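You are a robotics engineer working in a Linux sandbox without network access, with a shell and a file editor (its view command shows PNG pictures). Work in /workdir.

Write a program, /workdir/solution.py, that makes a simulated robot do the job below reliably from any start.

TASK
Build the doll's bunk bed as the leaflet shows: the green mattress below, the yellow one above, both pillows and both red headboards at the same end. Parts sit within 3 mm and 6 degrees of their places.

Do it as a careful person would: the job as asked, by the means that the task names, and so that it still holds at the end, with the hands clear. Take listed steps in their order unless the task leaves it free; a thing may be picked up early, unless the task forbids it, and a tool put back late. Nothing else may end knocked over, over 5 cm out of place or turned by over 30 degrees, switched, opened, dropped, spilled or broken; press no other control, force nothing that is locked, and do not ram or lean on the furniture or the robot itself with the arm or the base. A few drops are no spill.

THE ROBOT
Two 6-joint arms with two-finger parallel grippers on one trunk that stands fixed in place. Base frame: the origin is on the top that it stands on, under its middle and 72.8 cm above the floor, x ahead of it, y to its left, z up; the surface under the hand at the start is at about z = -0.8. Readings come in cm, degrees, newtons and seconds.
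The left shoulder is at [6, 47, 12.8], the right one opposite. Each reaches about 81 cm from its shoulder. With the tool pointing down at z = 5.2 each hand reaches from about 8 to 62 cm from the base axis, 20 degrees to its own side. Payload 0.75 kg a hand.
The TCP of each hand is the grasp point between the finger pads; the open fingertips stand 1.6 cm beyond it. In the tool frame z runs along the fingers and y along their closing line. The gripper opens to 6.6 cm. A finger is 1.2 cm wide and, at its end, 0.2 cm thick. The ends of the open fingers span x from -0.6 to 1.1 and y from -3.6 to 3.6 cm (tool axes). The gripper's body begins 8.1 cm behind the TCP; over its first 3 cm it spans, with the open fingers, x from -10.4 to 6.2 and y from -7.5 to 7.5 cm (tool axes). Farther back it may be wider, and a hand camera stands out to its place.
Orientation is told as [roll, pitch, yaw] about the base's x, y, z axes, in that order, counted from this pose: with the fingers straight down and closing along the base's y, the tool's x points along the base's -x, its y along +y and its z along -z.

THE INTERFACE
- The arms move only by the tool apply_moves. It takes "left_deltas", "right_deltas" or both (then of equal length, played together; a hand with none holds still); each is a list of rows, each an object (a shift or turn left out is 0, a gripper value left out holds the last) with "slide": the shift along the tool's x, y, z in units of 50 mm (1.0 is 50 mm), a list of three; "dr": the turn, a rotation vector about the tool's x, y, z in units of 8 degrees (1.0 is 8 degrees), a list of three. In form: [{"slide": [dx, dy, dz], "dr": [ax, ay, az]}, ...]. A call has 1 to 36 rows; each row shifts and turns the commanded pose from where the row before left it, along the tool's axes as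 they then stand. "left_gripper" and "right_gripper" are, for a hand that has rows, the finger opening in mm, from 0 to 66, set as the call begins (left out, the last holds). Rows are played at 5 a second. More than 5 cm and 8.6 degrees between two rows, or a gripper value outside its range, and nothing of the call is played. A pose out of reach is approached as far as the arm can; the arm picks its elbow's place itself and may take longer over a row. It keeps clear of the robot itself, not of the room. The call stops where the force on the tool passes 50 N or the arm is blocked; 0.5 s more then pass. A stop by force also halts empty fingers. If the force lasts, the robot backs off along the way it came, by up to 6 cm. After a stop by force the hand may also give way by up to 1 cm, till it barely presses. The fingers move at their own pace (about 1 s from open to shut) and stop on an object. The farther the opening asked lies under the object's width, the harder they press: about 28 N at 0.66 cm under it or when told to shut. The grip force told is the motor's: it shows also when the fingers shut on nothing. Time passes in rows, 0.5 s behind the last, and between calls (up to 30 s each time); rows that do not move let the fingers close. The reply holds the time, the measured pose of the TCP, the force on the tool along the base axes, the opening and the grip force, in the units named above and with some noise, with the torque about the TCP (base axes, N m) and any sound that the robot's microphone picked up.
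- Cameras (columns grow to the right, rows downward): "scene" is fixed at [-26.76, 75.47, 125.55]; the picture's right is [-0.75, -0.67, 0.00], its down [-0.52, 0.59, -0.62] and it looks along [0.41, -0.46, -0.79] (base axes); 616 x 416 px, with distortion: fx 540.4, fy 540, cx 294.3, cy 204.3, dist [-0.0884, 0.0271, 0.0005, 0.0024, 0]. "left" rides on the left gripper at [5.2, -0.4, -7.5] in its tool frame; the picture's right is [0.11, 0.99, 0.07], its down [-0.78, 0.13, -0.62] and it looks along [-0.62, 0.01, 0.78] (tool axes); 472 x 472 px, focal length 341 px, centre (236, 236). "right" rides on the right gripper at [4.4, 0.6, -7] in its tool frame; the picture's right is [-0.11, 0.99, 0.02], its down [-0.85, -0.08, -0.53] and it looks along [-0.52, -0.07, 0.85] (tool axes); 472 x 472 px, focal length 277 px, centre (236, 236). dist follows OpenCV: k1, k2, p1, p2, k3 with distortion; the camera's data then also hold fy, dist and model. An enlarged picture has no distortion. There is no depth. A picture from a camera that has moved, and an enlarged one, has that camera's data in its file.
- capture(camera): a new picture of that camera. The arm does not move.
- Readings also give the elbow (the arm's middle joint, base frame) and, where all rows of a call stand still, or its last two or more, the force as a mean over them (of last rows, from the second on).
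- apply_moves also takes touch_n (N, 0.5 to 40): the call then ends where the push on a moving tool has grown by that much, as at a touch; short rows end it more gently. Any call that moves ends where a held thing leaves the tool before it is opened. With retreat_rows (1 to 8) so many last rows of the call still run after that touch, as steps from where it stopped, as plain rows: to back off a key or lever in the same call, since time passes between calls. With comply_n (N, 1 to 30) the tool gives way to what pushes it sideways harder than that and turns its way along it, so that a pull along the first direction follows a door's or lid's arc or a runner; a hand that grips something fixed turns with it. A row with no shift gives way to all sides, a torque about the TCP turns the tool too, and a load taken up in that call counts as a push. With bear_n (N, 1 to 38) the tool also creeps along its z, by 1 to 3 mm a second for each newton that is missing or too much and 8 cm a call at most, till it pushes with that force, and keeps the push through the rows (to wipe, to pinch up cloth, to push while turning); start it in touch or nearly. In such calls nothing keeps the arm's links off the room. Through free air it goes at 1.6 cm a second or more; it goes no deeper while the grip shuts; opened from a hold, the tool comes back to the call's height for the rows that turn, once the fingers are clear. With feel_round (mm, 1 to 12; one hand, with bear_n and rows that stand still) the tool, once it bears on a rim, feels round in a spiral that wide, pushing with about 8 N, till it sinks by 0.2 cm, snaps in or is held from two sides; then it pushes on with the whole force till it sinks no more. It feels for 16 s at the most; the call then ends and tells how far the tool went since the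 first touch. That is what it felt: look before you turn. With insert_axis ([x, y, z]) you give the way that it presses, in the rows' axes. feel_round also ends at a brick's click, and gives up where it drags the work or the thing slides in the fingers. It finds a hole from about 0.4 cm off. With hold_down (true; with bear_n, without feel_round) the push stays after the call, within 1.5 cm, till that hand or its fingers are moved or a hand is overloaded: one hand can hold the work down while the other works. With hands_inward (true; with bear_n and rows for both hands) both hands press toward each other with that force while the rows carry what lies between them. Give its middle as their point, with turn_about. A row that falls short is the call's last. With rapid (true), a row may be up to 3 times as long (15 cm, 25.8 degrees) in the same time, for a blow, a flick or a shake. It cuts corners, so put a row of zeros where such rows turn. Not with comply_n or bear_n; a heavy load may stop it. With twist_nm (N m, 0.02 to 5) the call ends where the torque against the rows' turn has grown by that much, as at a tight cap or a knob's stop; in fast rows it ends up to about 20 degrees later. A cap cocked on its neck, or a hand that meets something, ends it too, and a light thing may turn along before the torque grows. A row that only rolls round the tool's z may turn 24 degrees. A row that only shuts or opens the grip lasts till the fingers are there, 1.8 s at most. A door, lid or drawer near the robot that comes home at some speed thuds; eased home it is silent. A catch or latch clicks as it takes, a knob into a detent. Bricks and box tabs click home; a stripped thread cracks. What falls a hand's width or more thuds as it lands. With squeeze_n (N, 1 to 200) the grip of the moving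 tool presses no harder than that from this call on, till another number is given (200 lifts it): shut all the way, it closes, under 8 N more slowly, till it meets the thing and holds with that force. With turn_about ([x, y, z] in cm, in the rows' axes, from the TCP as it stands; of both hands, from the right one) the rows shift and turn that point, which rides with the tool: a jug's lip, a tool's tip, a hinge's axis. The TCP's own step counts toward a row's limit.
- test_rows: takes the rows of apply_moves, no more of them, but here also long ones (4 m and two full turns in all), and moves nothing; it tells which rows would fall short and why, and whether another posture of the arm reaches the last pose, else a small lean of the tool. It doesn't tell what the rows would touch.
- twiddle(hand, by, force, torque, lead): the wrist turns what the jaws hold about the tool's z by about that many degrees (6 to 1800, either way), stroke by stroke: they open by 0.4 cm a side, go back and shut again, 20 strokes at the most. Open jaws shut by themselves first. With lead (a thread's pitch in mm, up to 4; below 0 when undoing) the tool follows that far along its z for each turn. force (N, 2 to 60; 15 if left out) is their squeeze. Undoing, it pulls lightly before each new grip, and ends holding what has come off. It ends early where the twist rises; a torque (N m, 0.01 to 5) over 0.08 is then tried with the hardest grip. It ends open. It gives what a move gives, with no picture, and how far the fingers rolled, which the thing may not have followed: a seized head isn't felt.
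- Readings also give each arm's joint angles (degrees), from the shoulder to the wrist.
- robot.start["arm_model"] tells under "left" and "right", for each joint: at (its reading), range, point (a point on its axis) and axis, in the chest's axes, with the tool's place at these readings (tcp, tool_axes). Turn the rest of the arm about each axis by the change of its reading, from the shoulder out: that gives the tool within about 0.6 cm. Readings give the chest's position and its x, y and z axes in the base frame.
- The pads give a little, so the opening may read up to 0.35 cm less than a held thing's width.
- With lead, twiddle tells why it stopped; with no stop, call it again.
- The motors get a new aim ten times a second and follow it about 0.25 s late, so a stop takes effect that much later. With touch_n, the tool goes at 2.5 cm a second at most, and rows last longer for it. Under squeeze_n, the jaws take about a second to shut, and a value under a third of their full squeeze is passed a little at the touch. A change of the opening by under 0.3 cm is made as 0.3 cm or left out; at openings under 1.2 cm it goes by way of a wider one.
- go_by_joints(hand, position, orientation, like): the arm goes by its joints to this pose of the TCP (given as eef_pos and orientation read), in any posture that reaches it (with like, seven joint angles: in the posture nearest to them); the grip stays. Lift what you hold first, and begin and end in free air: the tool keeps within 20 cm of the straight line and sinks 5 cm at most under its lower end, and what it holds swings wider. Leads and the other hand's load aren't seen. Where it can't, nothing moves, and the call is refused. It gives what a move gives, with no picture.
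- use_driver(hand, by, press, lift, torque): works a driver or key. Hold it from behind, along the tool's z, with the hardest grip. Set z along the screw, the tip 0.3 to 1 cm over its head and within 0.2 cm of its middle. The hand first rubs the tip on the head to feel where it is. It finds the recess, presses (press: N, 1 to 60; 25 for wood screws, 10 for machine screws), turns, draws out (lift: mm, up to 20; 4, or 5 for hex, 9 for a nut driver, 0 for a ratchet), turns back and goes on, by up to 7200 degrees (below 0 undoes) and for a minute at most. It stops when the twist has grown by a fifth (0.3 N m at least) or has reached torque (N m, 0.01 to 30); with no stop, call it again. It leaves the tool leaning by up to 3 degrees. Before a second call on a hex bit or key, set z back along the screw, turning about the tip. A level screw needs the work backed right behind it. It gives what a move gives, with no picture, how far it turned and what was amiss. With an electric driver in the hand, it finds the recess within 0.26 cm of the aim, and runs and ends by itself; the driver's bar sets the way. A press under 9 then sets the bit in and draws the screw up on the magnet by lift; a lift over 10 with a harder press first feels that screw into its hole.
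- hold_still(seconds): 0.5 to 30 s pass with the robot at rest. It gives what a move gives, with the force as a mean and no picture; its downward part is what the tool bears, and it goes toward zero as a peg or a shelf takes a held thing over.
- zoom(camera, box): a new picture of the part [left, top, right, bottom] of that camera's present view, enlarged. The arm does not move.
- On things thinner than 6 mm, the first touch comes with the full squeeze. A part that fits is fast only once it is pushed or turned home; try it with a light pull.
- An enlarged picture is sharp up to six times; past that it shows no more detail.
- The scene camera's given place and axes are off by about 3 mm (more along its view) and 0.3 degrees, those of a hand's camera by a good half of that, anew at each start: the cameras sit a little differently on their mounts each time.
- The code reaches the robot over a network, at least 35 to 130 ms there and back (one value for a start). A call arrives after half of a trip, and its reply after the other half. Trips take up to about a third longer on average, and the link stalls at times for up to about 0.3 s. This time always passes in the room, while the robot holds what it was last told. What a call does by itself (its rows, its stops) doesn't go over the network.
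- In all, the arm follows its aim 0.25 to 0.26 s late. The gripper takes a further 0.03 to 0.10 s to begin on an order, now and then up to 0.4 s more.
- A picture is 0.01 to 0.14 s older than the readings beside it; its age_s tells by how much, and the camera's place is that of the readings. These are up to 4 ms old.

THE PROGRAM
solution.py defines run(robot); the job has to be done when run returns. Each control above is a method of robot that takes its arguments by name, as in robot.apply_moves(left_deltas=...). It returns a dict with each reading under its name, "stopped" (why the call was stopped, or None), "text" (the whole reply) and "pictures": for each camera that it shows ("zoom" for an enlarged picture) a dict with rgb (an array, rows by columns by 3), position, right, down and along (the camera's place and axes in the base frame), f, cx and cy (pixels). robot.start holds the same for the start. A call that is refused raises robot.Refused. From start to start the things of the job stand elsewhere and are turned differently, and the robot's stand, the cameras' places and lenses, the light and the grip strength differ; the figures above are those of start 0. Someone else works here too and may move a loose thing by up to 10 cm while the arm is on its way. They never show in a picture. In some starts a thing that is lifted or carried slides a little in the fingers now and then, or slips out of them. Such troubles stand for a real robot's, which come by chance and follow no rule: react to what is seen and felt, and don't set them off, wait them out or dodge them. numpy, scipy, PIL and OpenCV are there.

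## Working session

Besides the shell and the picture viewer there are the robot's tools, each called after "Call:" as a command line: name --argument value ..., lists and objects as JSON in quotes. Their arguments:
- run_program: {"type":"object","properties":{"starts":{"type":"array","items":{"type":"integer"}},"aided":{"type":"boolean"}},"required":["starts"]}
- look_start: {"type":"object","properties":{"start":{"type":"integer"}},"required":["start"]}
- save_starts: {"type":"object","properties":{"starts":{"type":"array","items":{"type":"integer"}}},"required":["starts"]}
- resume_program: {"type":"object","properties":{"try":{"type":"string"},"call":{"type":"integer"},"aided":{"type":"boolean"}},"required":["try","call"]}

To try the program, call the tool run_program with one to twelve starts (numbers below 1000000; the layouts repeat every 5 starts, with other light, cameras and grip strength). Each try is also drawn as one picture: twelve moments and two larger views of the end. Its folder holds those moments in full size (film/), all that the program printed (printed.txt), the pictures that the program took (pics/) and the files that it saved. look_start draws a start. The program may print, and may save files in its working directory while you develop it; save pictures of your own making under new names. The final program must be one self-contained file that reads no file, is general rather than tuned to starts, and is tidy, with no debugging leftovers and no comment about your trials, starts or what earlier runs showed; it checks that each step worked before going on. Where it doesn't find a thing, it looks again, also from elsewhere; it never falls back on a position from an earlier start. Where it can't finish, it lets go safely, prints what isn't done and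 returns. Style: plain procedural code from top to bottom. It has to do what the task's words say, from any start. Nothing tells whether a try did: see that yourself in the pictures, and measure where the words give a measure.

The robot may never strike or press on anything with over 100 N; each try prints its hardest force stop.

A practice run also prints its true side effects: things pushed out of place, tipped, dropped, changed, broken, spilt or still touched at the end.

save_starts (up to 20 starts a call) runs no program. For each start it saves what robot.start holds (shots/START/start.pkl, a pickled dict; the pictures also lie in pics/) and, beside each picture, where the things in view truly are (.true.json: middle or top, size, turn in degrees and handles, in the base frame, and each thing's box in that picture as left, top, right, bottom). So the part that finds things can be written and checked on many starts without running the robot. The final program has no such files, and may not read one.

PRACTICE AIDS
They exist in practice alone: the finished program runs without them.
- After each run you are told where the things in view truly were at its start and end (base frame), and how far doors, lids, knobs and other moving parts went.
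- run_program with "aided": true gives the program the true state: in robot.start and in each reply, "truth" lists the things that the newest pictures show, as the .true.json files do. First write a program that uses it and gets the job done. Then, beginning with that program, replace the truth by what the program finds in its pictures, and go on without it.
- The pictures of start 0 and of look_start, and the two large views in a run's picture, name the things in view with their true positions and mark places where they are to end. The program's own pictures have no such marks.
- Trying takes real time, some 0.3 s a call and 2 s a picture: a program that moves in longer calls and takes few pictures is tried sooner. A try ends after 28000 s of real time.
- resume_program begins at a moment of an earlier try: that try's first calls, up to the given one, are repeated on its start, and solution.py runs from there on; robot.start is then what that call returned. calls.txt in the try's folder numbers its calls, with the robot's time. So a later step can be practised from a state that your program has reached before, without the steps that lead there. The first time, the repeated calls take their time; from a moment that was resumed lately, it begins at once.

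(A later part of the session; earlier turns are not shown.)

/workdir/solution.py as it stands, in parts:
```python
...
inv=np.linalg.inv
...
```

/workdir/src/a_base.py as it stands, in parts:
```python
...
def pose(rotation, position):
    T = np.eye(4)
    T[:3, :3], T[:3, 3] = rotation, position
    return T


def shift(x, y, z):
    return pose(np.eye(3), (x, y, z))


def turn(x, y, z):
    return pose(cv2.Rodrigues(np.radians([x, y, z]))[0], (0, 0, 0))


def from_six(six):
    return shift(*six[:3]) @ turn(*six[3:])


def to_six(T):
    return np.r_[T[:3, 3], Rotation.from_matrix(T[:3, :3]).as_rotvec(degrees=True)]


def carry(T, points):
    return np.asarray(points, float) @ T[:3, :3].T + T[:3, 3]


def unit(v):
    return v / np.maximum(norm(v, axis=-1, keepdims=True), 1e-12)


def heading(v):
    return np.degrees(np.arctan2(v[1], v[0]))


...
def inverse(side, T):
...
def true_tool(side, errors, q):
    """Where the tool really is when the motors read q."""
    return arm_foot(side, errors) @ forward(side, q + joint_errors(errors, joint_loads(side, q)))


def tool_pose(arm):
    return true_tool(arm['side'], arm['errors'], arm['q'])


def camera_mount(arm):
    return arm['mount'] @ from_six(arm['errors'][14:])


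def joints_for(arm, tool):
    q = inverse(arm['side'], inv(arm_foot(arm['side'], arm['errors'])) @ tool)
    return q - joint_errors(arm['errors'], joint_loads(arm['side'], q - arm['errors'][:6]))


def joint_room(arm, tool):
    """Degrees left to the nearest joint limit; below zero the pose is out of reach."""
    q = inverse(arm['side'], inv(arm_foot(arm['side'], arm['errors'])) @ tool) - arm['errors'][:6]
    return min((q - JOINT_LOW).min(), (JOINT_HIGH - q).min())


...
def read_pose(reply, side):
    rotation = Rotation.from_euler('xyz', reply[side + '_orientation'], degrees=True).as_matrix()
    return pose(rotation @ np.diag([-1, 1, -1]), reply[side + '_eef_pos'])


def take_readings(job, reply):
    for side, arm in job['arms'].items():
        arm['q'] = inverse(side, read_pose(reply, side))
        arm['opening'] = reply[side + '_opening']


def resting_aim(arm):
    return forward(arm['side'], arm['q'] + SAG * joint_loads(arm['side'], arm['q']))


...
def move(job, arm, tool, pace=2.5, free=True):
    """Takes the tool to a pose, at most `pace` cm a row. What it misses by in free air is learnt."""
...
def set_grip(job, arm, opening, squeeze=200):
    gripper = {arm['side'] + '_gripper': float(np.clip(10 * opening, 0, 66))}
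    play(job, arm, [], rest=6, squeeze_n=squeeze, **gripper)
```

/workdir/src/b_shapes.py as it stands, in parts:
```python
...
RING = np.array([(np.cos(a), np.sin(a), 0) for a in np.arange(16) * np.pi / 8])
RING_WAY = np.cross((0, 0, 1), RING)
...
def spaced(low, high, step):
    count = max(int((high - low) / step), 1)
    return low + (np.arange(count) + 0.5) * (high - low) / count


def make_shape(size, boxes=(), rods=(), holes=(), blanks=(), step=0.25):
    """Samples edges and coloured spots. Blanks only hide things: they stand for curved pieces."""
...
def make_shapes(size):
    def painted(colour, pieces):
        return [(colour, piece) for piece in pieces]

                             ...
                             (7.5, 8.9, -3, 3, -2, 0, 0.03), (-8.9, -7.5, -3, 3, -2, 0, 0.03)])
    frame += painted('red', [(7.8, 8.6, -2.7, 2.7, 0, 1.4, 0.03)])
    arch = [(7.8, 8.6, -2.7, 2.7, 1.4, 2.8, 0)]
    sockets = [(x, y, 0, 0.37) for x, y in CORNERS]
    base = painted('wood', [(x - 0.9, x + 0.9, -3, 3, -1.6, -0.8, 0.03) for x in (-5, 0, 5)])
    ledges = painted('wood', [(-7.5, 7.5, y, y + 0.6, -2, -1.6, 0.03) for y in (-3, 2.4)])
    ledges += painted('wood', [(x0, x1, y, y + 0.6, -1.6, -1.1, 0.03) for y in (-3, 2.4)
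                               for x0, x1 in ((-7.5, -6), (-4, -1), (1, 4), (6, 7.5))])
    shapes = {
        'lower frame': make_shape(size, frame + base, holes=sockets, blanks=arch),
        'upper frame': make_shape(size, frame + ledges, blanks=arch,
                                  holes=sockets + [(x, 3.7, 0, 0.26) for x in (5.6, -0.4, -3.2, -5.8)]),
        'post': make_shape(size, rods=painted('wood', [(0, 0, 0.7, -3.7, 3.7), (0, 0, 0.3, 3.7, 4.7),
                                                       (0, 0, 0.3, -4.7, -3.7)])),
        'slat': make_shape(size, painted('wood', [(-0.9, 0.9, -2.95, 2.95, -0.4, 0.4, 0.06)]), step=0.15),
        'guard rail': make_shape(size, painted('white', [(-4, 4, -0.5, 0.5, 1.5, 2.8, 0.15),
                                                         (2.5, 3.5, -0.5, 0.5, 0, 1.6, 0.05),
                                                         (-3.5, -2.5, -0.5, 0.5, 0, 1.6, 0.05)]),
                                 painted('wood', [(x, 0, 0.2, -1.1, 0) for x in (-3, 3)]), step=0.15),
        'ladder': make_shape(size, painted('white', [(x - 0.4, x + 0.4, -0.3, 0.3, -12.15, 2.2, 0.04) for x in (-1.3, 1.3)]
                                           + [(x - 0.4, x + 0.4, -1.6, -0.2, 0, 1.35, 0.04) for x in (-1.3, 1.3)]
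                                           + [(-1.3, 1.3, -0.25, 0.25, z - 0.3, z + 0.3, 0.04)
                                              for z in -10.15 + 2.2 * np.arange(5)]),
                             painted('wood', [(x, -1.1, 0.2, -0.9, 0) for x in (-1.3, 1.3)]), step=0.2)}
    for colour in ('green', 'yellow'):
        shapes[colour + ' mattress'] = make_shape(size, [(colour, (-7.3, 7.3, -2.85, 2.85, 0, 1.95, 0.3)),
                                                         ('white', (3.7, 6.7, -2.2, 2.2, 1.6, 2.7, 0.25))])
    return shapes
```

View /workdir/pics/m.png

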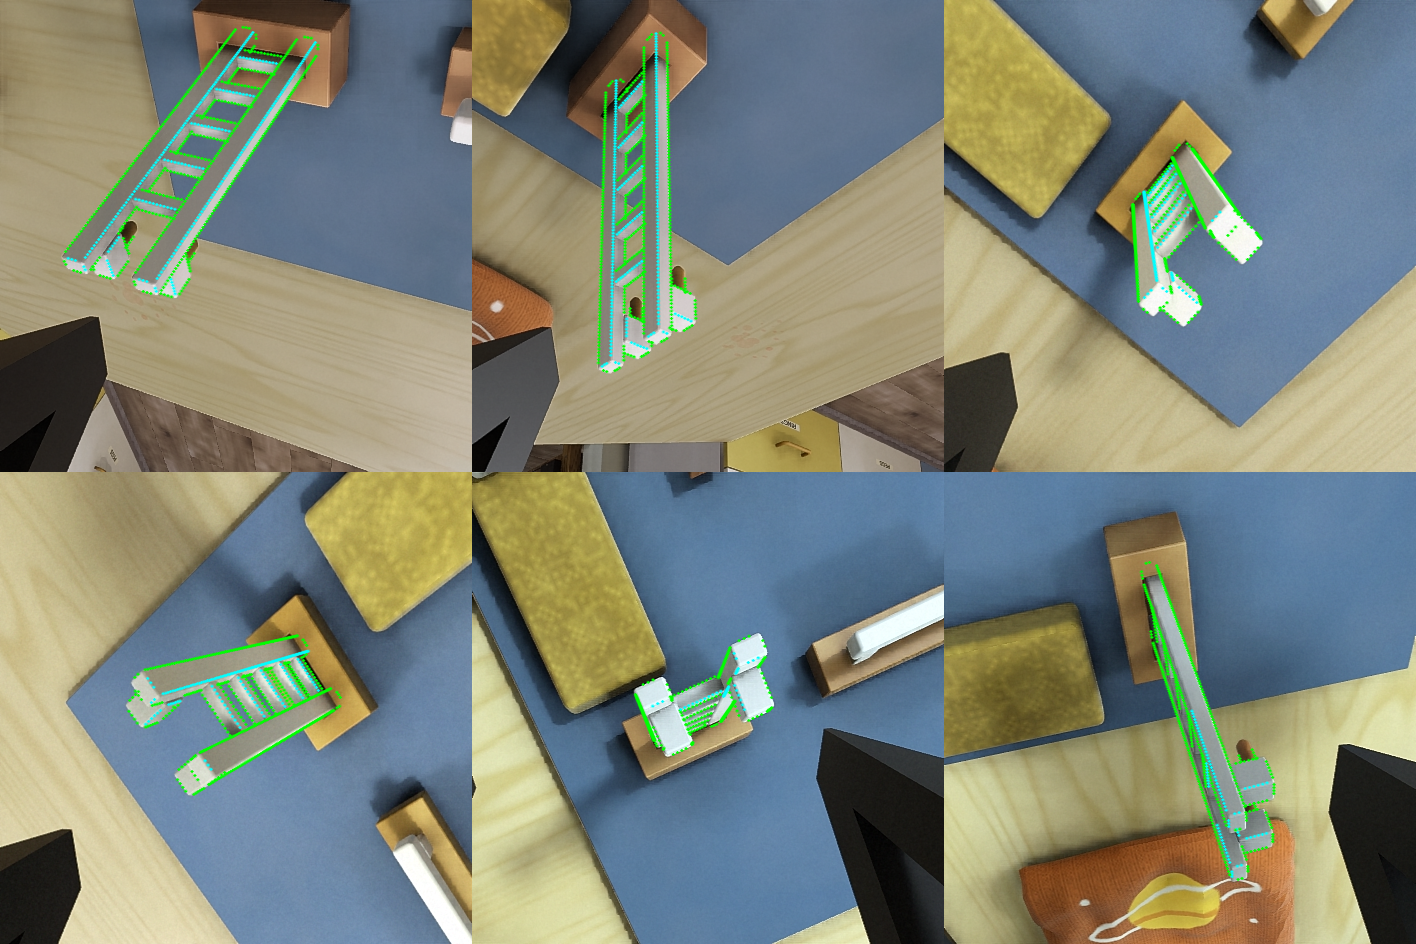

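```bash
cd /workdir/src; python3 - <<'E'
s=open('b_shapes.py').read()
a=s.index("        'ladder': make_shape");b=s.index("    for colour in ('green', 'yellow')")
s=s[:a]+"""        'ladder': make_shape(size, painted('white', stiles + hooks + rungs),
                             painted('wood', [(x, -1.08, 0.21, -1.1, 0) for x in (-1.3, 1.3)]), step=0.2)}
"""+s[b:]
s=s.replace("    shapes = {\n","""    stiles = [(x - 0.45, x + 0.45, -0.31, 0.31, -12.15, 2.2, 0.1) for x in (-1.4, 1.4)]
    hooks = [(x - 0.45, x + 0.45, -1.54, -0.28, 0, 1.2, 0.08) for x in (-1.3, 1.3)]
    rungs = [(-1.3, 1.3, -0.26, 0.26, z - 0.27, z + 0.27, 0.1) for z in 2.19 * np.arange(5) - 10.17]
    shapes = {
""")
open('b_shapes.py','w').write(s)
E
cat > c_vision.py <<'E'
# ---------------------------------------------------------------- seeing


def camera_pose(shot):
    u, _, vt = np.linalg.svd(np.column_stack([shot['right'], shot['down'], shot['along']]))
    return pose(u @ vt, shot['position'])


def make_picture(shot, camera, covers=()):
    """A picture with its camera's true pose; covers are the (shape, pose) pairs that may hide things."""
    rgb = cv2.GaussianBlur(shot['rgb'].astype(np.float32), (0, 0), 0.9)
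    grey = rgb.mean(2)
    tone = np.dstack([grey, 0.8 * (rgb[..., 0] - rgb[..., 2]), 1.6 * (rgb[..., 1] - grey)])
    return {'rgb': rgb, 'tone': tone, 'camera': camera, 'f': shot['f'], 'covers': list(covers),
            'centre': np.array([shot['cx'], shot['cy']]) - 0.5, 'size': np.array(grey.shape[::-1])}


def project(picture, points):
    seen = (points - picture['camera'][:3, 3]) @ picture['camera'][:3, :3]
    return seen[..., :2] / np.maximum(seen[..., 2:], 1e-3) * picture['f'] + picture['centre']


def in_frame(picture, pixels):
    return ((pixels > 3) & (pixels < picture['size'] - 4)).all(-1)


def colour_match(colour, rgb):
    """From 0 to 1: how well these pixels can be of that colour."""
    red, green, blue = np.moveaxis(np.log(rgb + 6), -1, 0)
    redness, warmth, greenness = red - green, red - blue, green - (red + blue) / 2
    margins = {'wood': (warmth - 0.38, redness + 0.05, 0.8 - redness, green - blue - 0.15),
               'yellow': (warmth - 0.38, redness + 0.1, 0.35 - redness, greenness - 0.12),
               'green': (greenness - 0.09, -redness - 0.03, green - blue),
               'red': (redness - 0.45, -greenness - 0.1),
               'white': (0.33 - warmth, warmth + 0.24, 0.12 - greenness, green - 4.0)}[colour]
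    return np.clip(0.5 + np.min(margins, 0) / 0.08, 0, 1)


def hidden_by(shape, eye, points):
    """Which points the shape hides from the eye, all in the shape's frame."""
    ways = eye - points + 1e-9
    boxes, slack = shape['boxes'], 0.6 * shape['boxes'][:, 6:] + 0.01
    a = (boxes[:, 0:6:2] + slack - points[:, None]) / ways[:, None]
    b = (boxes[:, 1:6:2] - slack - points[:, None]) / ways[:, None]
    enter, leave = np.minimum(a, b).max(2), np.maximum(a, b).min(2)
    hidden = ((leave > enter) & (leave > 0) & (enter < 1)).any(1)
    for x, y, radius, z0, z1 in shape['rods']:
        off, flat = points[:, :2] - (x, y), (ways[:, :2] ** 2).sum(1)
        nearest = -(off * ways[:, :2]).sum(1) / flat
        half = np.sqrt(np.maximum(nearest ** 2 - ((off ** 2).sum(1) - (radius - 0.02) ** 2) / flat, 0))
        a, b = (z0 + 0.01 - points[:, 2]) / ways[:, 2], (z1 - 0.01 - points[:, 2]) / ways[:, 2]
        enter, leave = np.maximum(nearest - half, np.minimum(a, b)), np.minimum(nearest + half, np.maximum(a, b))
        hidden |= (leave > enter) & (leave > 0) & (enter < 1)
    return hidden


def visible(picture, points, covers):
    shown = in_frame(picture, project(picture, points))
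    for shape, T in covers + picture['covers']:
        back = inv(T)
        shown[shown] = ~hidden_by(shape, carry(back, picture['camera'][:3, 3]), carry(back, points[shown]))
    return shown


def outline(shape, eye):
    """Points and directions of the edges that face the eye."""
    core, way, a, b = (shape['edges'][:, i:i + 3] for i in (0, 3, 6, 9))
    view = unit(eye - core)
    facing = np.array([(a * view).sum(1), (b * view).sum(1)])
    crease = facing.min(0) > 0
    out = unit(np.cross(way, view))
    out = np.where(crease[:, None], unit(a + b), out * np.sign((out * (a + b)).sum(1))[:, None])
    rounding = shape['edges'][:, 12:]
    keep = np.where(crease, (facing.min(0) > 0.12) & (rounding[:, 0] < 0.2), facing.max(0) > 0)
    points, ways = [(core + out * rounding)[keep]], [way[keep]]
    rings = [hole for hole in shape['holes'] if unit(eye - hole[:3])[2] > 0.25]
    for x, y, radius, z0, z1 in shape['rods']:
        towards = np.r_[eye[:2] - (x, y), 0]
        graze = np.degrees(np.arccos(min(1, radius / norm(towards))))
        axis = np.array([(x, y, z) for z in spaced(z0 + 0.1, z1 - 0.1, 0.18)])
        for sign in (-1, 1):
            points.append(axis + radius * turn(0, 0, heading(towards) + sign * graze)[:3, 0])
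            ways.append(0 * axis + (0, 0, 1))
        if radius > 0.5:
            rings += [np.array([x, y, z, radius]) for z in (z0, z1)]
    points += [ring[:3] + RING * ring[3] for ring in rings]
    return np.vstack(points), np.vstack(ways + [RING_WAY] * len(rings))


def seen_edges(shape, T, picture, covers, every=1):
    """The edge points that the picture should show: places, pixels and normals in the picture."""
    points, ways = outline(shape, carry(inv(T), picture['camera'][:3, 3]))
    points, ahead = carry(T, points[::every]), carry(T, (points + 0.01 * ways)[::every])
    shown = visible(picture, points, [(shape, T)] + covers)
    pixels = project(picture, points[shown])
    along = unit(project(picture, ahead[shown]) - pixels)
    return points[shown], pixels, along[:, ::-1] * (-1, 1)


def nearby_edges(picture, pixels, normals, reach):
    """The three strongest edges along each normal: their offsets in pixels and their weights."""
    line = pixels[:, None] + normals[:, None] * np.arange(-reach - 1, reach + 2)[:, None]
    profile = np.mean([cv2.remap(picture['tone'], (line + side * normals[:, None, ::-1] * (-1, 1)).astype(np.float32),
                                 None, cv2.INTER_LINEAR, borderMode=cv2.BORDER_REPLICATE)
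                       for side in (-1.5, 0, 1.5)], 0)
    slope = norm(profile[:, 2:] - profile[:, :-2], axis=2) / 2
    middle = slope[:, 1:-1]
    peaks = middle * ((middle >= slope[:, :-2]) & (middle > slope[:, 2:]) & (middle > 2))
    best, row = np.argsort(-peaks, 1)[:, :3], np.arange(len(pixels))[:, None]
    a, b, c = (slope[row, best + i] for i in range(3))
    offsets = best + 1 - reach + np.clip(0.5 * (a - c) / np.minimum(a - 2 * b + c, -1e-6), -0.5, 0.5)
    strength = peaks[row, best]
    return offsets, np.minimum(strength / 8, 1) * np.sqrt(strength / (strength[:, :1] + 1e-9))


def colour_share(shape, T, pictures, covers):
    """How well the shape's colours agree with the pictures; small patches count extra."""
    points, matches = carry(T, shape['spots']), {}
    for picture in pictures:
        shown = visible(picture, points, [(shape, T)] + covers)
        u, v = project(picture, points[shown]).round().astype(int).T
        for colour in set(shape['colours'][shown]):
            rgb = picture['rgb'][v, u][shape['colours'][shown] == colour]
            matches.setdefault(colour, []).extend(colour_match(colour, rgb))
    weights = [np.sqrt(len(match)) for match in matches.values()]
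    return np.dot(weights, [np.mean(match) for match in matches.values()]) / (sum(weights) + 1e-9)


def fit(shape, guess, pictures, spread, reach=0.5, covers=(), about=None):
    """Fits a shape's edges to pictures. `spread` is how far the guess may be off, in the frame `about`.
    Gives the pose and a score from 0 to 1."""
    about = shift(*carry(guess, shape['middle'])) if about is None else about
    six, stiffness, covers, T = np.zeros(6), 1 / np.square(spread), list(covers), guess
    for reach in [r for r in (reach, 0.6 * reach, 0.35 * reach) if r > 0.1] + [0.1, 0.08]:
        sightings = []
        for picture in pictures:
            points, pixels, normals = seen_edges(shape, T, picture, covers)
            if len(points) > 5:
                span = max(4, int(reach * picture['f'] / np.median(norm(points - picture['camera'][:3, 3], axis=1))))
                sightings.append((picture, carry(inv(T), points), pixels, normals, span,
                                  *nearby_edges(picture, pixels, normals, span)))
        if not sightings:
            return guess, 0.0
        for width in (0.6, 0.45, 0.3, 0.2):
            hessian, pull, hits = np.diag(stiffness), -stiffness * six, []
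            for picture, own, pixels, normals, span, offsets, weights in sightings:
                points, sigma = carry(T, own), max(0.8, span * width)
                misses = offsets - ((project(picture, points) - pixels) * normals).sum(1)[:, None]
                likely = weights * np.exp(-0.5 * (misses / sigma) ** 2)
                miss, weight = misses[np.arange(len(own)), likely.argmax(1)], likely.max(1)
                seen = carry(inv(picture['camera']), points)
                slope = np.c_[normals, -(normals * seen[:, :2]).sum(1) / seen[:, 2]] * picture['f'] / seen[:, 2:]
                slope = slope @ picture['camera'][:3, :3].T @ about[:3, :3]
                J = np.c_[slope, np.radians(np.cross(carry(inv(about), points) - six[:3], slope))]
                weighted = J.T * (0.3 * weight / sigma ** 2)
                hessian, pull = hessian + weighted @ J, pull + weighted @ miss
                hits.extend(((np.abs(misses) < max(1.3, 0.35 * span)) & (weights > 0.35)).any(1))
            six = six + np.linalg.solve(hessian, pull)
            T = about @ from_six(six) @ inv(about) @ guess
    return T, np.sum(hits) / max(len(hits), 30) * colour_share(shape, T, pictures, covers)


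def search_maps(picture):
    """Maps of the nearness of edges, one for each of eight directions."""
    if 'maps' not in picture:
        dx, dy = (cv2.Sobel(picture['tone'], -1, i, 1 - i, scale=1 / 8) for i in (1, 0))
        maps = []
        for c, s, _ in RING[:8]:
            strength = np.clip((norm(c * dx + s * dy, axis=2) - 1.3 * norm(c * dy - s * dx, axis=2) - 2) / 6, 0, 1)
            maps.append(cv2.GaussianBlur(cv2.dilate(strength.astype(np.float32), np.ones((5, 5))), (0, 0), 1.3))
        picture['maps'] = {'edges': np.array(maps)}
        for colour in ('wood', 'yellow', 'green', 'red', 'white'):
            picture['maps'][colour] = cv2.blur(colour_match(colour, picture['rgb']), (3, 3))
    return picture['maps']


def sweep(shape, T, picture, shifts, covers=()):
    """Roughly how well the shape at T matches the picture after each of these shifts."""
    maps, covers = search_maps(picture), list(covers)

    def look_up(points):
        pixels = np.clip(project(picture, points + shifts[:, None]), 0, picture['size'] - 1).round().astype(int)
        return pixels[..., 1], pixels[..., 0]

    points, _, normals = seen_edges(shape, T, picture, covers, 1 + len(shape['edges']) // 200)
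    every = 1 + len(shape['spots']) // 150
    spots, colours = carry(T, shape['spots'][::every]), shape['colours'][::every]
    shown = visible(picture, spots, [(shape, T)] + covers)
    if len(points) < 20 or shown.sum() < 8:
        return np.zeros(len(shifts))
    direction = np.round(heading(normals.T) / 22.5).astype(int) % 8
    patches = [maps[colour][look_up(spots[shown & (colours == colour)])] for colour in set(colours[shown])]
    tint = np.average([patch.mean(1) for patch in patches], 0, [np.sqrt(patch.shape[1]) for patch in patches])
    return maps['edges'][(direction, *look_up(points))].mean(1) * tint


def best_apart(scored, count, gap):
    """The best of these (score, pose) pairs, none of them closer than `gap` to a better one."""
    chosen = []
    for score, T in sorted(scored, key=lambda pair: -pair[0]):
        if len(chosen) < count and all(norm(T[:3, 3] - other[:3, 3]) > gap for _, other in chosen):
            chosen.append((score, T))
    return chosen


def candidates(shape, stances, picture, middle, radius, covers=()):
    """Likely poses of a shape within `radius` of a place; stances are its poses over the origin."""
    steps = spaced(-3, 3, 0.4)
    shifts = np.array([(x, y, 0) for x in steps for y in steps])
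    tiles = 6 * np.arange(-np.ceil(radius / 6 - 0.5), np.ceil(radius / 6 - 0.5) + 1)
    main_colour, scored = search_maps(picture)[shape['colours'][0]], []
    for x, y in product(middle[0] + tiles, middle[1] + tiles):
        for stance in stances:
            T = shift(x, y, 0) @ stance
            pixels = project(picture, carry(T, shape['spots'][::len(shape['spots']) // 20]) + shifts[::4, None])
            u, v = np.moveaxis(np.clip(pixels, 0, picture['size'] - 1).astype(int), -1, 0)
            if (main_colour[v, u] * in_frame(picture, pixels)).mean(1).max() > 0.45:
                scores = sweep(shape, T, picture, shifts, covers)
                for _ in range(2):
                    best = scores.argmax()
                    scored.append((scores[best], shift(*shifts[best]) @ T))
                    scores = scores * (norm(shifts - shifts[best], axis=1) > 1.5)
    return best_apart([pair for pair in scored if pair[0] > 0.3], 12, 1.0)


E
cd ..; cat > build.sh <<'E'
#!/bin/bash
# build.sh [extra files]: concatenates src into solution.py
cd /workdir; cat src/a_base.py src/b_shapes.py src/c_vision.py src/d_*.py "$@" > solution.py; cp solution.py dev/S.py; python3 -m py_compile solution.py; rm -rf __pycache__
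E
chmod +x build.sh
```

```text
(no output)
```

```bash
cd /workdir/src; cat > d_1_space.py <<'E'
# ---------------------------------------------------------------- room to move in

DOWN = turn(0, 180, 0)
TALLEST = 16.0


def finger_shape(opening):
    """The fingers as stacked boxes in the tool frame."""
    slices = [(-0.7, 0.75, 0.45, 0.6, 1.6), (-0.9, 0.95, 0.7, -0.6, 0.6), (-1.2, 1.2, 1.1, -2, -0.6),
              (-1.6, 1.5, 1.7, -4, -2), (-2.5, 2.0, 3.0, -8.1, -4)]
    boxes = [(x0, x1, *sorted((sign * opening / 2, sign * (opening / 2 + thick))), z0, z1, 0)
             for x0, x1, thick, z0, z1 in slices for sign in (-1, 1)]
    return {'boxes': np.array(boxes), 'rods': ()}


HAND_BODY = np.array([(-10.4, 6.2, -7.5, 7.5, -14, -8.1, 0), (3, 8.5, -2.8, 2.8, -11, -5.5, 0),
                      (-4, 4, -4, 4, -24, -14, 0)])


def box_corners(boxes):
    return np.array([corner for box in boxes for corner in product(box[0:2], box[2:4], box[4:6])])


def room_left(points, floor):
    """Distance of points from the floor, the robot's trunk and what stands behind the board."""
    x, y, z = points.T
    return min((z - floor).min(), (np.hypot(x, y) - 7).min(), (46 + 0.6 * z - x).min())


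def free_aloft(arm, tool):
    points = carry(tool, box_corners(np.vstack([finger_shape(6.6)['boxes'], HAND_BODY])))
    return joint_room(arm, tool) > 2 and room_left(points, TALLEST) > 2


def viewpoint(arm, target, distance, yaw, lean=0.0, side=0.0):
    """The tool pose that shows a target clear of the fingers, from `lean` off the vertical towards `side`."""
    mount = camera_mount(arm)
    tips = carry(inv(mount), (0.6, 0, 1.6))
    sight = mount[:3, :3] @ unit(np.array([tips[0] / tips[2], 0.6 * tips[1] / tips[2] - 0.4 * arm['half view'], 1]))
    axis = np.cross(sight, (0, 0, 1))
    R = turn(0, 0, side) @ turn(0, lean, 0) @ turn(0, 0, yaw - side) @ DOWN
    R = (R @ turn(*unit(axis) * np.degrees(np.arcsin(norm(axis)))))[:3, :3]
    return pose(R, target - R @ (distance * sight + mount[:3, 3]))


def snap(job, arm, points=None):
    """A picture from a hand's camera, enlarged round these points if any are given."""
    shot, side = job['robot'].start['pictures'][arm['side']], arm['side']
    if points is None:
        shot = job['robot'].capture(camera=side)['pictures'][side]
    else:
        width = len(shot['rgb'])
        view = {'camera': tool_pose(arm) @ camera_mount(arm), 'f': shot['f'], 'centre': width / 2}
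        pixels = np.clip(project(view, points), 0, width)
        half = int(np.clip(0.55 * np.ptp(pixels, axis=0).max() + 10, width / 10, width / 2))
        u, v = np.clip((pixels.min(0) + pixels.max(0)) / 2, half, width - half).astype(int).tolist()
        shot = job['robot'].zoom(camera=side, box=[u - half, v - half, u + half, v + half])['pictures']['zoom']
    arm['q'] = inverse(side, camera_pose(shot) @ inv(arm['mount']))
    fingers = [(finger_shape(each['opening']), tool_pose(each)) for each in job['arms'].values()]
    return make_picture(shot, tool_pose(arm) @ camera_mount(arm), fingers)


def park(job, arm):
    sign = np.sign(SHOULDER[arm['side']][1])
    move(job, arm, shift(24, 36 * sign, 28) @ turn(0, 0, -40 * sign) @ DOWN, pace=4)


E
cat > d_2_calib.py <<'E'
# ---------------------------------------------------------------- learning the arms' errors

LANDMARKS = np.array([(x, y, 0) for x, y in CORNERS] + [(0, 0, -0.8), (8.2, 0, 1.4)])


def solve_errors(job, sightings):
    """Both arms' errors, the parts' size and the lower frame's place, from all views of that frame."""
    def misses(x):
        marks = carry(shift(*x[:3]) @ turn(0, 0, x[3]), LANDMARKS * x[4])
        errors = dict(zip(job['arms'], x[5:].reshape(2, -1) * ERROR_SPREAD))
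        out = [x[5:], [(x[2] - 3.3) / 1.0, (x[4] - 0.97) / 0.04]]
        for side, q, seen in sightings:
            camera = true_tool(side, errors[side], q) @ job['arms'][side]['mount'] @ from_six(errors[side][14:])
            expected = carry(inv(camera), marks)
            miss = ((expected / expected[:, 2:] - seen / seen[:, 2:])[:, :2] / 0.0006).ravel()
            out.append(miss / (1 + np.mean(miss ** 2) / 4) ** 0.35)
        return np.concatenate(out)

    bed = job['bed']
    x = np.r_[bed[:3, 3], heading(bed[:, 0]), job['size'],
              np.ravel([arm['errors'] / ERROR_SPREAD for arm in job['arms'].values()])]
    x = least_squares(misses, x, x_scale=np.r_[1, 1, 1, 1, 0.03, np.ones(len(x) - 5)], max_nfev=30, ftol=1e-4).x
    job['bed'], job['size'] = shift(*x[:3]) @ turn(0, 0, x[3]), x[4]
    for arm, errors in zip(job['arms'].values(), x[5:].reshape(2, -1) * ERROR_SPREAD):
        arm['errors'] = errors
    return np.abs(misses(x)[len(x) - 3:]).reshape(len(sightings), -1).mean(1)


def sight_lower_frame(job, arm, shape, picture, middle, radius, yaws):
    """The lower frame's pose in one picture, or None."""
    stances = [shift(0, 0, middle[2]) @ turn(0, 0, yaw) for yaw in yaws]
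    fits = [fit(shape, T, [picture], (2, 2, 3, 6, 6, 6), 0.9) for _, T in candidates(shape, stances, picture, middle, radius)[:4]]
    T, score = max(fits, key=lambda pair: pair[1], default=(None, 0))
    if score > 0.4:
        T, score = fit(shape, T, [picture], (2, 2, 3, 6, 6, 6), 0.3)
    return T if score > 0.65 else None


def calibration_views(job, arm, count):
    """Tool poses that show the lower frame, in postures as unlike each other as can be."""
    views = [viewpoint(arm, job['bed'][:3, 3], *view) for view in
             product((27, 33), range(-180, 180, 30), (8, 20, 35), range(0, 360, 45))]
    views = [view for view in views if free_aloft(arm, view) and joint_room(arm, view) > 8
             and view[1, 3] * np.sign(SHOULDER[arm['side']][1]) > -6]
    joints = np.array([joints_for(arm, view) for view in views]).reshape(-1, 6)
    spots = joints / (15, 15, 25, 40, 30, 60)
    chosen = [int(norm(spots - spots.mean(0), axis=1).argmin())] if views else []
    while 0 < len(chosen) < min(count, len(views)):
        chosen.append(int(norm(spots[:, None] - spots[chosen], axis=2).min(1).argmax()))
    return [joints[i] for i in sorted(chosen, key=lambda i: joints[i, 5])]


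def calibrate(job):
    """Shows the lower frame to each hand in many postures. False if it can't be seen well enough."""
    size, sightings = job['size'], []
    shape = make_shapes(size)['lower frame']
    for arm in job['arms'].values():
        sign = np.sign(SHOULDER[arm['side']][1])
        for middle in [job['bed'][:3, 3]] + [np.array([x, y, 3]) for y in (0, 10, -10) for x in (25, 19, 33)]:
            view = viewpoint(arm, middle, 34, -15 * sign, 15, 90 * sign)
            if free_aloft(arm, view) and move(job, arm, view, pace=4):
                bed = sight_lower_frame(job, arm, shape, snap(job, arm), middle, 9, range(0, 360, 6))
                if bed is not None:
                    break
        else:
            return False
        if not sightings:
            job['bed'] = bed
        postures = calibration_views(job, arm, 9)
        while True:
            if bed is not None:
                seen = carry(inv(tool_pose(arm) @ camera_mount(arm)) @ bed, LANDMARKS * size)
                sightings.append((arm['side'], arm['q'], seen))
                misses = solve_errors(job, sightings)
            if not postures:
                break
            move(job, arm, true_tool(arm['side'], arm['errors'], postures.pop()), pace=4)
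            picture = snap(job, arm, carry(job['bed'], 1.25 * shape['spots']))
            bed = sight_lower_frame(job, arm, shape, picture, job['bed'][:3, 3], 3,
                                    heading(job['bed'][:, 0]) + np.arange(-6, 7, 3))
        park(job, arm)
        if sum(miss < 4 for miss, sighting in zip(misses, sightings) if sighting[0] == arm['side']) < 5:
            return False
    job['shapes'] = make_shapes(job['size'])
    return True


def start_job(robot):
    job = {'robot': robot, 'arms': {}, 'size': 0.97, 'bed': shift(25, 0, 3.3)}
    for side in SHOULDER:
        shot = robot.start['pictures'][side]
        job['arms'][side] = {'side': side, 'errors': np.zeros(len(ERROR_SPREAD)), 'half view': shot['cy'] / shot['f'],
                             'mount': inv(read_pose(robot.start, side)) @ camera_pose(shot)}
    take_readings(job, robot.start)
    for arm in job['arms'].values():
        arm['aim'] = resting_aim(arm)
    return job


E
cd ../dev; cat > debug.py <<'E'


# ---- debug hooks (dev only)
import pickle, time
np.set_printoptions(suppress=True, linewidth=200, precision=2)
_DBG = dict(n=0, log=open('log.txt', 'w'), moves=[], truth={}, t0=time.time(), job=None, pics=[])
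def dbg(*a):
    print(f"[{time.time()-_DBG['t0']:.0f}/{time.process_time():.0f}]", *a, file=_DBG['log'], flush=True)
def _wrap(name):
    def deco(f):
        orig = globals()[name]
        globals()[name] = lambda *a, **k: f(orig, *a, **k)
    return deco
@_wrap('make_picture')
def _(orig, shot, camera, covers=()):
    p = orig(shot, camera, covers); _DBG['n'] += 1; p['id'] = _DBG['n']
    _DBG['pics'].append(dict(id=p['id'], png=cv2.imencode('.png', shot['rgb'])[1], f=shot['f'], cx=shot['cx'], cy=shot['cy'], camera=camera.copy(), covers=list(covers), fits=[]))
    return p
@_wrap('fit')
def _(orig, shape, guess, pictures, spread, reach=0.5, covers=(), about=None):
    T, s = orig(shape, guess, pictures, spread, reach, covers, about)
    for p in pictures:
        _DBG['pics'][p['id'] - 1]['fits'].append(dict(shape=shape, guess=guess, T=T, score=s, camera=p['camera'].copy(), spread=spread, reach=reach, covers=list(covers), about=about, ids=[q['id'] for q in pictures]))
    return T, s
@_wrap('take_readings')
def _(orig, job, reply):
    _DBG['job'] = job; _DBG['reply'] = reply
    if reply.get('stopped') or 'out of reach' in reply.get('text', '') or 'sound' in reply.get('text', ''): dbg('!!', reply.get('stopped'), [l for l in reply['text'].split('\n') if not l.startswith(('left_', 'right_', 'chest', 'truth'))])
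    return orig(job, reply)
@_wrap('move')
def _(orig, job, arm, tool, *a, **k):
    q0 = arm['q']; r = orig(job, arm, tool, *a, **k); T = tool_pose(arm)
    _DBG['moves'].append(dict(side=arm['side'], q0=q0, goal=joints_for(arm, tool), q=arm['q'], tool=tool, T=T, k=k))
    dbg('    move', arm['side'][0], tool[:3, 3].round(1), 'miss', T[:3, 3] - tool[:3, 3], to_six(T @ inv(tool))[3:], 'F', _DBG['reply'][arm['side'] + '_wrist_force'], 't', _DBG['reply']['t'])
    return r
@_wrap('solve_errors')
def _(orig, job, s):
    r = orig(job, s); dbg('cal', r.round(1), round(job['size'], 4), to_six(job['bed'])); return r
def _dump():
    job = {k: v for k, v in _DBG['job'].items() if k != 'robot'}
    pickle.dump(dict(pics=_DBG['pics'], moves=_DBG['moves'], job=job, truth=_DBG['job']['robot'].start.get('truth'), extra=_DBG.get('extra')), open('log.pkl', 'wb'))
E
cat > exp1.py <<'E'
def run(robot):
    job = start_job(robot); ex = _DBG['extra'] = []
    try:
        L, R = job['arms'].values()
        for arm in (L, R): park(job, arm)
        print(calibrate(job), job['size'])
        for arm in (L, R): dbg(arm['errors'])
        for arm, sg in ((L, 1), (R, -1)):
            for x in (20, 34):
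                move(job, arm, viewpoint(arm, np.array([x, 22 * sg, 2]), 36, 0, 12, 180 if x > 30 else 90 * sg), pace=4); ex.append(('survey', snap(job, arm)['id']))
            park(job, arm)
        move(job, R, viewpoint(R, np.array([27, 12, 29]), 36, 70, 75, -110), pace=4)
        for yaw, o in ((-20, 6.6), (-20, 1.4), (70, 1.4), (70, 6.6), (-110, 6.6)):
            set_grip(job, L, o); move(job, L, shift(27, 12, 22) @ turn(0, 0, yaw) @ DOWN)
            ex.append(('hand', snap(job, R, carry(tool_pose(L), [(-12, -9, -14), (12, 9, 3)]))['id'], tool_pose(L), o))
            ex.append(('hand', snap(job, R, carry(tool_pose(L), [(-4, -4, -8), (4, 4, 2)]))['id'], tool_pose(L), o))
            ex.append(('own', snap(job, L)['id'], tool_pose(L), o))
        rng = np.random.default_rng(0); T = shift(27, 12, 18) @ turn(0, 0, -70) @ DOWN; move(job, L, T)
        for i in range(24): move(job, L, shift(*rng.normal(0, .1, 2), -(i % 4) * 1.2) @ T, pace=.6)
    finally: _dump()
E
cd ..; ./build.sh dev/debug.py dev/exp1.py; python3 - <<'E'
import sys,time,pickle;sys.path.insert(0,'/workdir/dev')
import os;os.chdir('/tmp')
from S import *
t=time.time();sh=make_shapes(.95);print(time.time()-t,{k:(len(v['edges']),len(v['spots'])) for k,v in sh.items()})
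class R: start=pickle.load(open('/workdir/shots/1/start.pkl','rb'))
job=start_job(R)
for arm in job['arms'].values():
    sign=np.sign(SHOULDER[arm['side']][1])
    t=time.time();print(np.array(calibration_views(job,arm,9)).round(),time.time()-t);print(free_aloft(arm,viewpoint(arm, np.array([25,0,3]), 34, -15 * sign, 15, 90 * sign)))
    for x in(20,34):print(joints_for(arm,viewpoint(arm, np.array([x, 22 * sign, 2]), 36, 0, 12, 180 if x > 30 else 90 * sign)))
v=viewpoint(arm, np.array([27, 12, 29]), 36, 70, 75, -110);print(v,joints_for(arm,v))
E
```

```text
0.13307738304138184 {'lower frame': (1008, 528), 'upper frame': (866, 618), 'post': (0, 96), 'slat': (188, 102), 'guard rail': (304, 144), 'ladder': (768, 278), 'green mattress': (346, 288), 'yellow mattress': (346, 288)}
[[ -51. -104.  115.  -26.   42. -160.]
 [ -36.  -71.   75.  -35.   80. -156.]
 [ -77.  -44.   29.   13.  104. -133.]
 [ -33.  -45.   41.  -45.  106.  -39.]
 [ -67.  -66.   63.   -3.   80.  -36.]
 [ -62.  -92.   93.   -6.   63.   88.]
 [ -45.  -56.   44.  -24.  102.  100.]
 [ -78.  -66.   65.   16.   80.  161.]
 [ -90. -103.  115.   39.   46.  162.]] 0.18689846992492676
True
[-32.28 -98.69  88.49 -20.12 100.37 -34.73]
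[-42.89 -80.67  66.77  -2.68 100.23 -42.98]
[[  57. -104.  112.   16.   43. -158.]
 [  58.  -69.   71.   13.   75. -152.]
 [  59.  -43.   27.   10.  107. -147.]
 [ 100.  -94.  108.  -47.   60.  -90.]
 [  68.  -64.   61.    1.   83.   38.]
 [  33.  -43.   36.   44.  110.   42.]
 [  58.  -52.   31.   12.  104.  153.]
 [  48. -104.  115.   33.   43.  153.]
 [  35.  -71.   75.   38.   81.  154.]] 0.18234682083129883
True
[ 34.11 -97.28  86.71  18.15 102.25  36.5 ]
[ 44.06 -78.92  64.5    0.94 103.08  44.12]
[[ -0.15  -0.95   0.28  18.08]
 [ -0.42   0.32   0.85 -12.95]
 [ -0.89   0.01  -0.45  39.38]
 [  0.     0.     0.     1.  ]] [  69.19 -110.87   97.46    3.58   40.16   -3.27]
```

Call:
run_program --starts '[1,2,4]' --aided true

```text
start 1: the program ran to its end; ended at 251 s after 110 calls; force stops 0; side effects: none; picture: runs/009_start1/film.png
truly, at the start (base frame, cm): bed post middle [42.7, 25.9, 5.2], turned -1.0 degrees; bed post middle [42.4, 22.1, 5.2], turned 104.0 degrees; bed post middle [42.1, 18.2, 5.2], turned -67.0 degrees; bed post middle [41.8, 14.4, 5.2], turned -43.0 degrees; upper bunk frame middle [33.8, 21.0, 2.5], turned 84.0 degrees; bed slat middle [19.5, -16.7, 1.3], turned -95.0 degrees; bed slat middle [19.1, -21.5, 1.3], turned 85.0 degrees; bed slat middle [18.7, -26.3, 1.3], turned 85.0 degrees; green mattress middle [22.1, 21.8, 1.5], turned -95.0 degrees; yellow mattress middle [21.5, -34.8, 1.5], turned -5.0 degrees; guard rail middle [32.7, -21.2, 2.5], turned 85.0 degrees; bunk ladder middle [32.7, -33.3, 7.4], turned -95.0 degrees; lower bunk frame middle [24.1, -1.1, 3.1], turned -95.0 degrees; blue work board middle [31.4, -1.7, 0.8], turned -95.0 degrees; leaflet middle [61.0, 34.6, 12.6], turned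 -95.0 degrees
truly, at the end (base frame, cm): bed post middle [42.7, 25.9, 5.2], turned -1.0 degrees; bed post middle [42.4, 22.1, 5.2], turned 104.0 degrees; bed post middle [42.1, 18.2, 5.2], turned -67.0 degrees; bed post middle [41.8, 14.4, 5.2], turned -43.0 degrees; upper bunk frame middle [33.8, 21.0, 2.5], turned 84.0 degrees; bed slat middle [19.5, -16.7, 1.3], turned -95.0 degrees; bed slat middle [19.1, -21.5, 1.3], turned 85.0 degrees; bed slat middle [18.7, -26.3, 1.3], turned 85.0 degrees; green mattress middle [22.1, 21.8, 1.5], turned -95.0 degrees; yellow mattress middle [21.5, -34.8, 1.5], turned -5.0 degrees; guard rail middle [32.7, -21.2, 2.5], turned 85.0 degrees; bunk ladder middle [32.7, -33.3, 7.4], turned -95.0 degrees; lower bunk frame middle [24.1, -1.1, 3.1], turned -95.0 degrees; blue work board middle [31.4, -1.7, 0.8], turned -95.0 degrees; grey work board middle [8.9, 0.1, -18.7], turned -95.0 degrees; leaflet middle [61.0, 34.6, 12.6], turned -95.0 degrees
True 0.9612002821763372

start 2: the program ran to its end; ended at 242 s after 110 calls; force stops 0; side effects: none; picture: runs/009_start2/film.png
truly, at the start (base frame, cm): bed post middle [41.7, 30.2, 5.5], turned -162.0 degrees; bed post middle [41.7, 26.3, 5.5], turned 8.0 degrees; bed post middle [41.7, 22.4, 5.5], turned 38.0 degrees; bed post middle [41.7, 18.5, 5.5], turned -100.0 degrees; upper bunk frame middle [33.2, 25.0, 2.8], turned 82.0 degrees; bed slat middle [21.5, -14.9, 1.5], turned 90.0 degrees; bed slat middle [21.5, -19.8, 1.5], turned 139.0 degrees; bed slat middle [21.5, -24.7, 1.5], turned -90.0 degrees; green mattress middle [21.1, 24.4, 1.7], turned -90.0 degrees; yellow mattress middle [24.9, -33.0, 1.7], turned 0.0 degrees;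 guard rail middle [35.3, -18.3, 2.8], turned 91.0 degrees; bunk ladder middle [36.1, -30.6, 7.7], turned -90.0 degrees; lower bunk frame middle [25.0, 1.3, 3.4], turned -90.0 degrees; blue work board middle [32.3, 1.3, 1.0], turned -90.0 degrees; leaflet middle [59.1, 39.8, 12.8], turned -90.0 degrees
truly, at the end (base frame, cm): bed post middle [41.7, 30.2, 5.5], turned -162.0 degrees; bed post middle [41.7, 26.3, 5.5], turned 8.0 degrees; bed post middle [41.7, 22.4, 5.5], turned 38.0 degrees; bed post middle [41.7, 18.5, 5.5], turned -100.0 degrees; upper bunk frame middle [33.2, 25.0, 2.8], turned 82.0 degrees; bed slat middle [21.5, -14.9, 1.5], turned 90.0 degrees; bed slat middle [21.5, -19.8, 1.5], turned 139.0 degrees; bed slat middle [21.5, -24.7, 1.5], turned -90.0 degrees; green mattress middle [21.1, 24.4, 1.7], turned -90.0 degrees; yellow mattress middle [24.9, -33.0, 1.7], turned 0.0 degrees; guard rail middle [35.3, -18.3, 2.8], turned 91.0 degrees; bunk ladder middle [36.1, -30.6, 7.7], turned -90.0 degrees; lower bunk frame middle [25.0, 1.3, 3.4], turned -90.0 degrees; blue work board middle [32.3, 1.3, 1.0], turned -90.0 degrees; grey work board middle [9.8, 1.3, -18.4], turned -90.0 degrees
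False 0.9855480984242426

start 4: the program ran to its end; ended at 247 s after 109 calls; force stops 0; side effects: none; picture: runs/009_start4/film.png
truly, at the start (base frame, cm): bed post middle [41.8, 31.2, 5.1], turned -72.0 degrees; bed post middle [41.8, 27.3, 5.1], turned 115.0 degrees; bed post middle [41.7, 23.5, 5.1], turned 89.0 degrees; bed post middle [41.7, 19.6, 5.1], turned 108.0 degrees; upper bunk frame middle [32.5, 27.3, 2.4], turned 86.0 degrees; bed slat middle [21.6, -12.8, 1.2], turned 89.0 degrees; bed slat middle [21.1, -16.9, 1.2], turned -87.0 degrees; bed slat middle [21.4, -22.4, 1.2], turned -91.0 degrees; green mattress middle [21.6, 25.7, 1.4], turned -91.0 degrees; yellow mattress middle [24.7, -30.6, 1.4], turned -1.0 degrees; guard rail middle [35.0, -16.4, 2.4], turned 89.0 degrees; bunk ladder middle [35.7, -28.4, 7.3], turned -91.0 degrees; lower bunk frame middle [25.1, 3.0, 3.0], turned -91.0 degrees; blue work board middle [32.3, 2.9, 0.7], turned -91.0 degrees; leaflet middle [59.5, 41.1, 12.5], turned -91.0 degrees; toy crane jib middle [76.2, 1.2, 13.7], turned to 0.0 degrees (shut 0.0, open 90.0)
truly, at the end (base frame, cm): bed post middle [41.8, 31.2, 5.1], turned -72.0 degrees; bed post middle [41.8, 27.3, 5.1], turned 115.0 degrees; bed post middle [41.7, 23.5, 5.1], turned 89.0 degrees; bed post middle [41.7, 19.6, 5.1], turned 108.0 degrees; upper bunk frame middle [32.5, 27.3, 2.4], turned 86.0 degrees; bed slat middle [21.6, -12.8, 1.2], turned 89.0 degrees; bed slat middle [21.1, -16.9, 1.2], turned -87.0 degrees; bed slat middle [21.4, -22.4, 1.2], turned -91.0 degrees; green mattress middle [21.6, 25.7, 1.4], turned -91.0 degrees; yellow mattress middle [24.7, -30.6, 1.4], turned -1.0 degrees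; guard rail middle [35.0, -16.4, 2.4], turned 89.0 degrees; bunk ladder middle [35.7, -28.4, 7.3], turned -91.0 degrees; lower bunk frame middle [25.1, 3.0, 3.0], turned -91.0 degrees; blue work board middle [32.3, 2.9, 0.7], turned -91.0 degrees; leaflet middle [59.5, 41.1, 12.5], turned -91.0 degrees
truly, parts that move: toy crane jib turns from 0 (shut) to 90 (open) degrees: 0 at the start, 0 to 0 on the way, 0 at the end
True 0.9600515877320183
```

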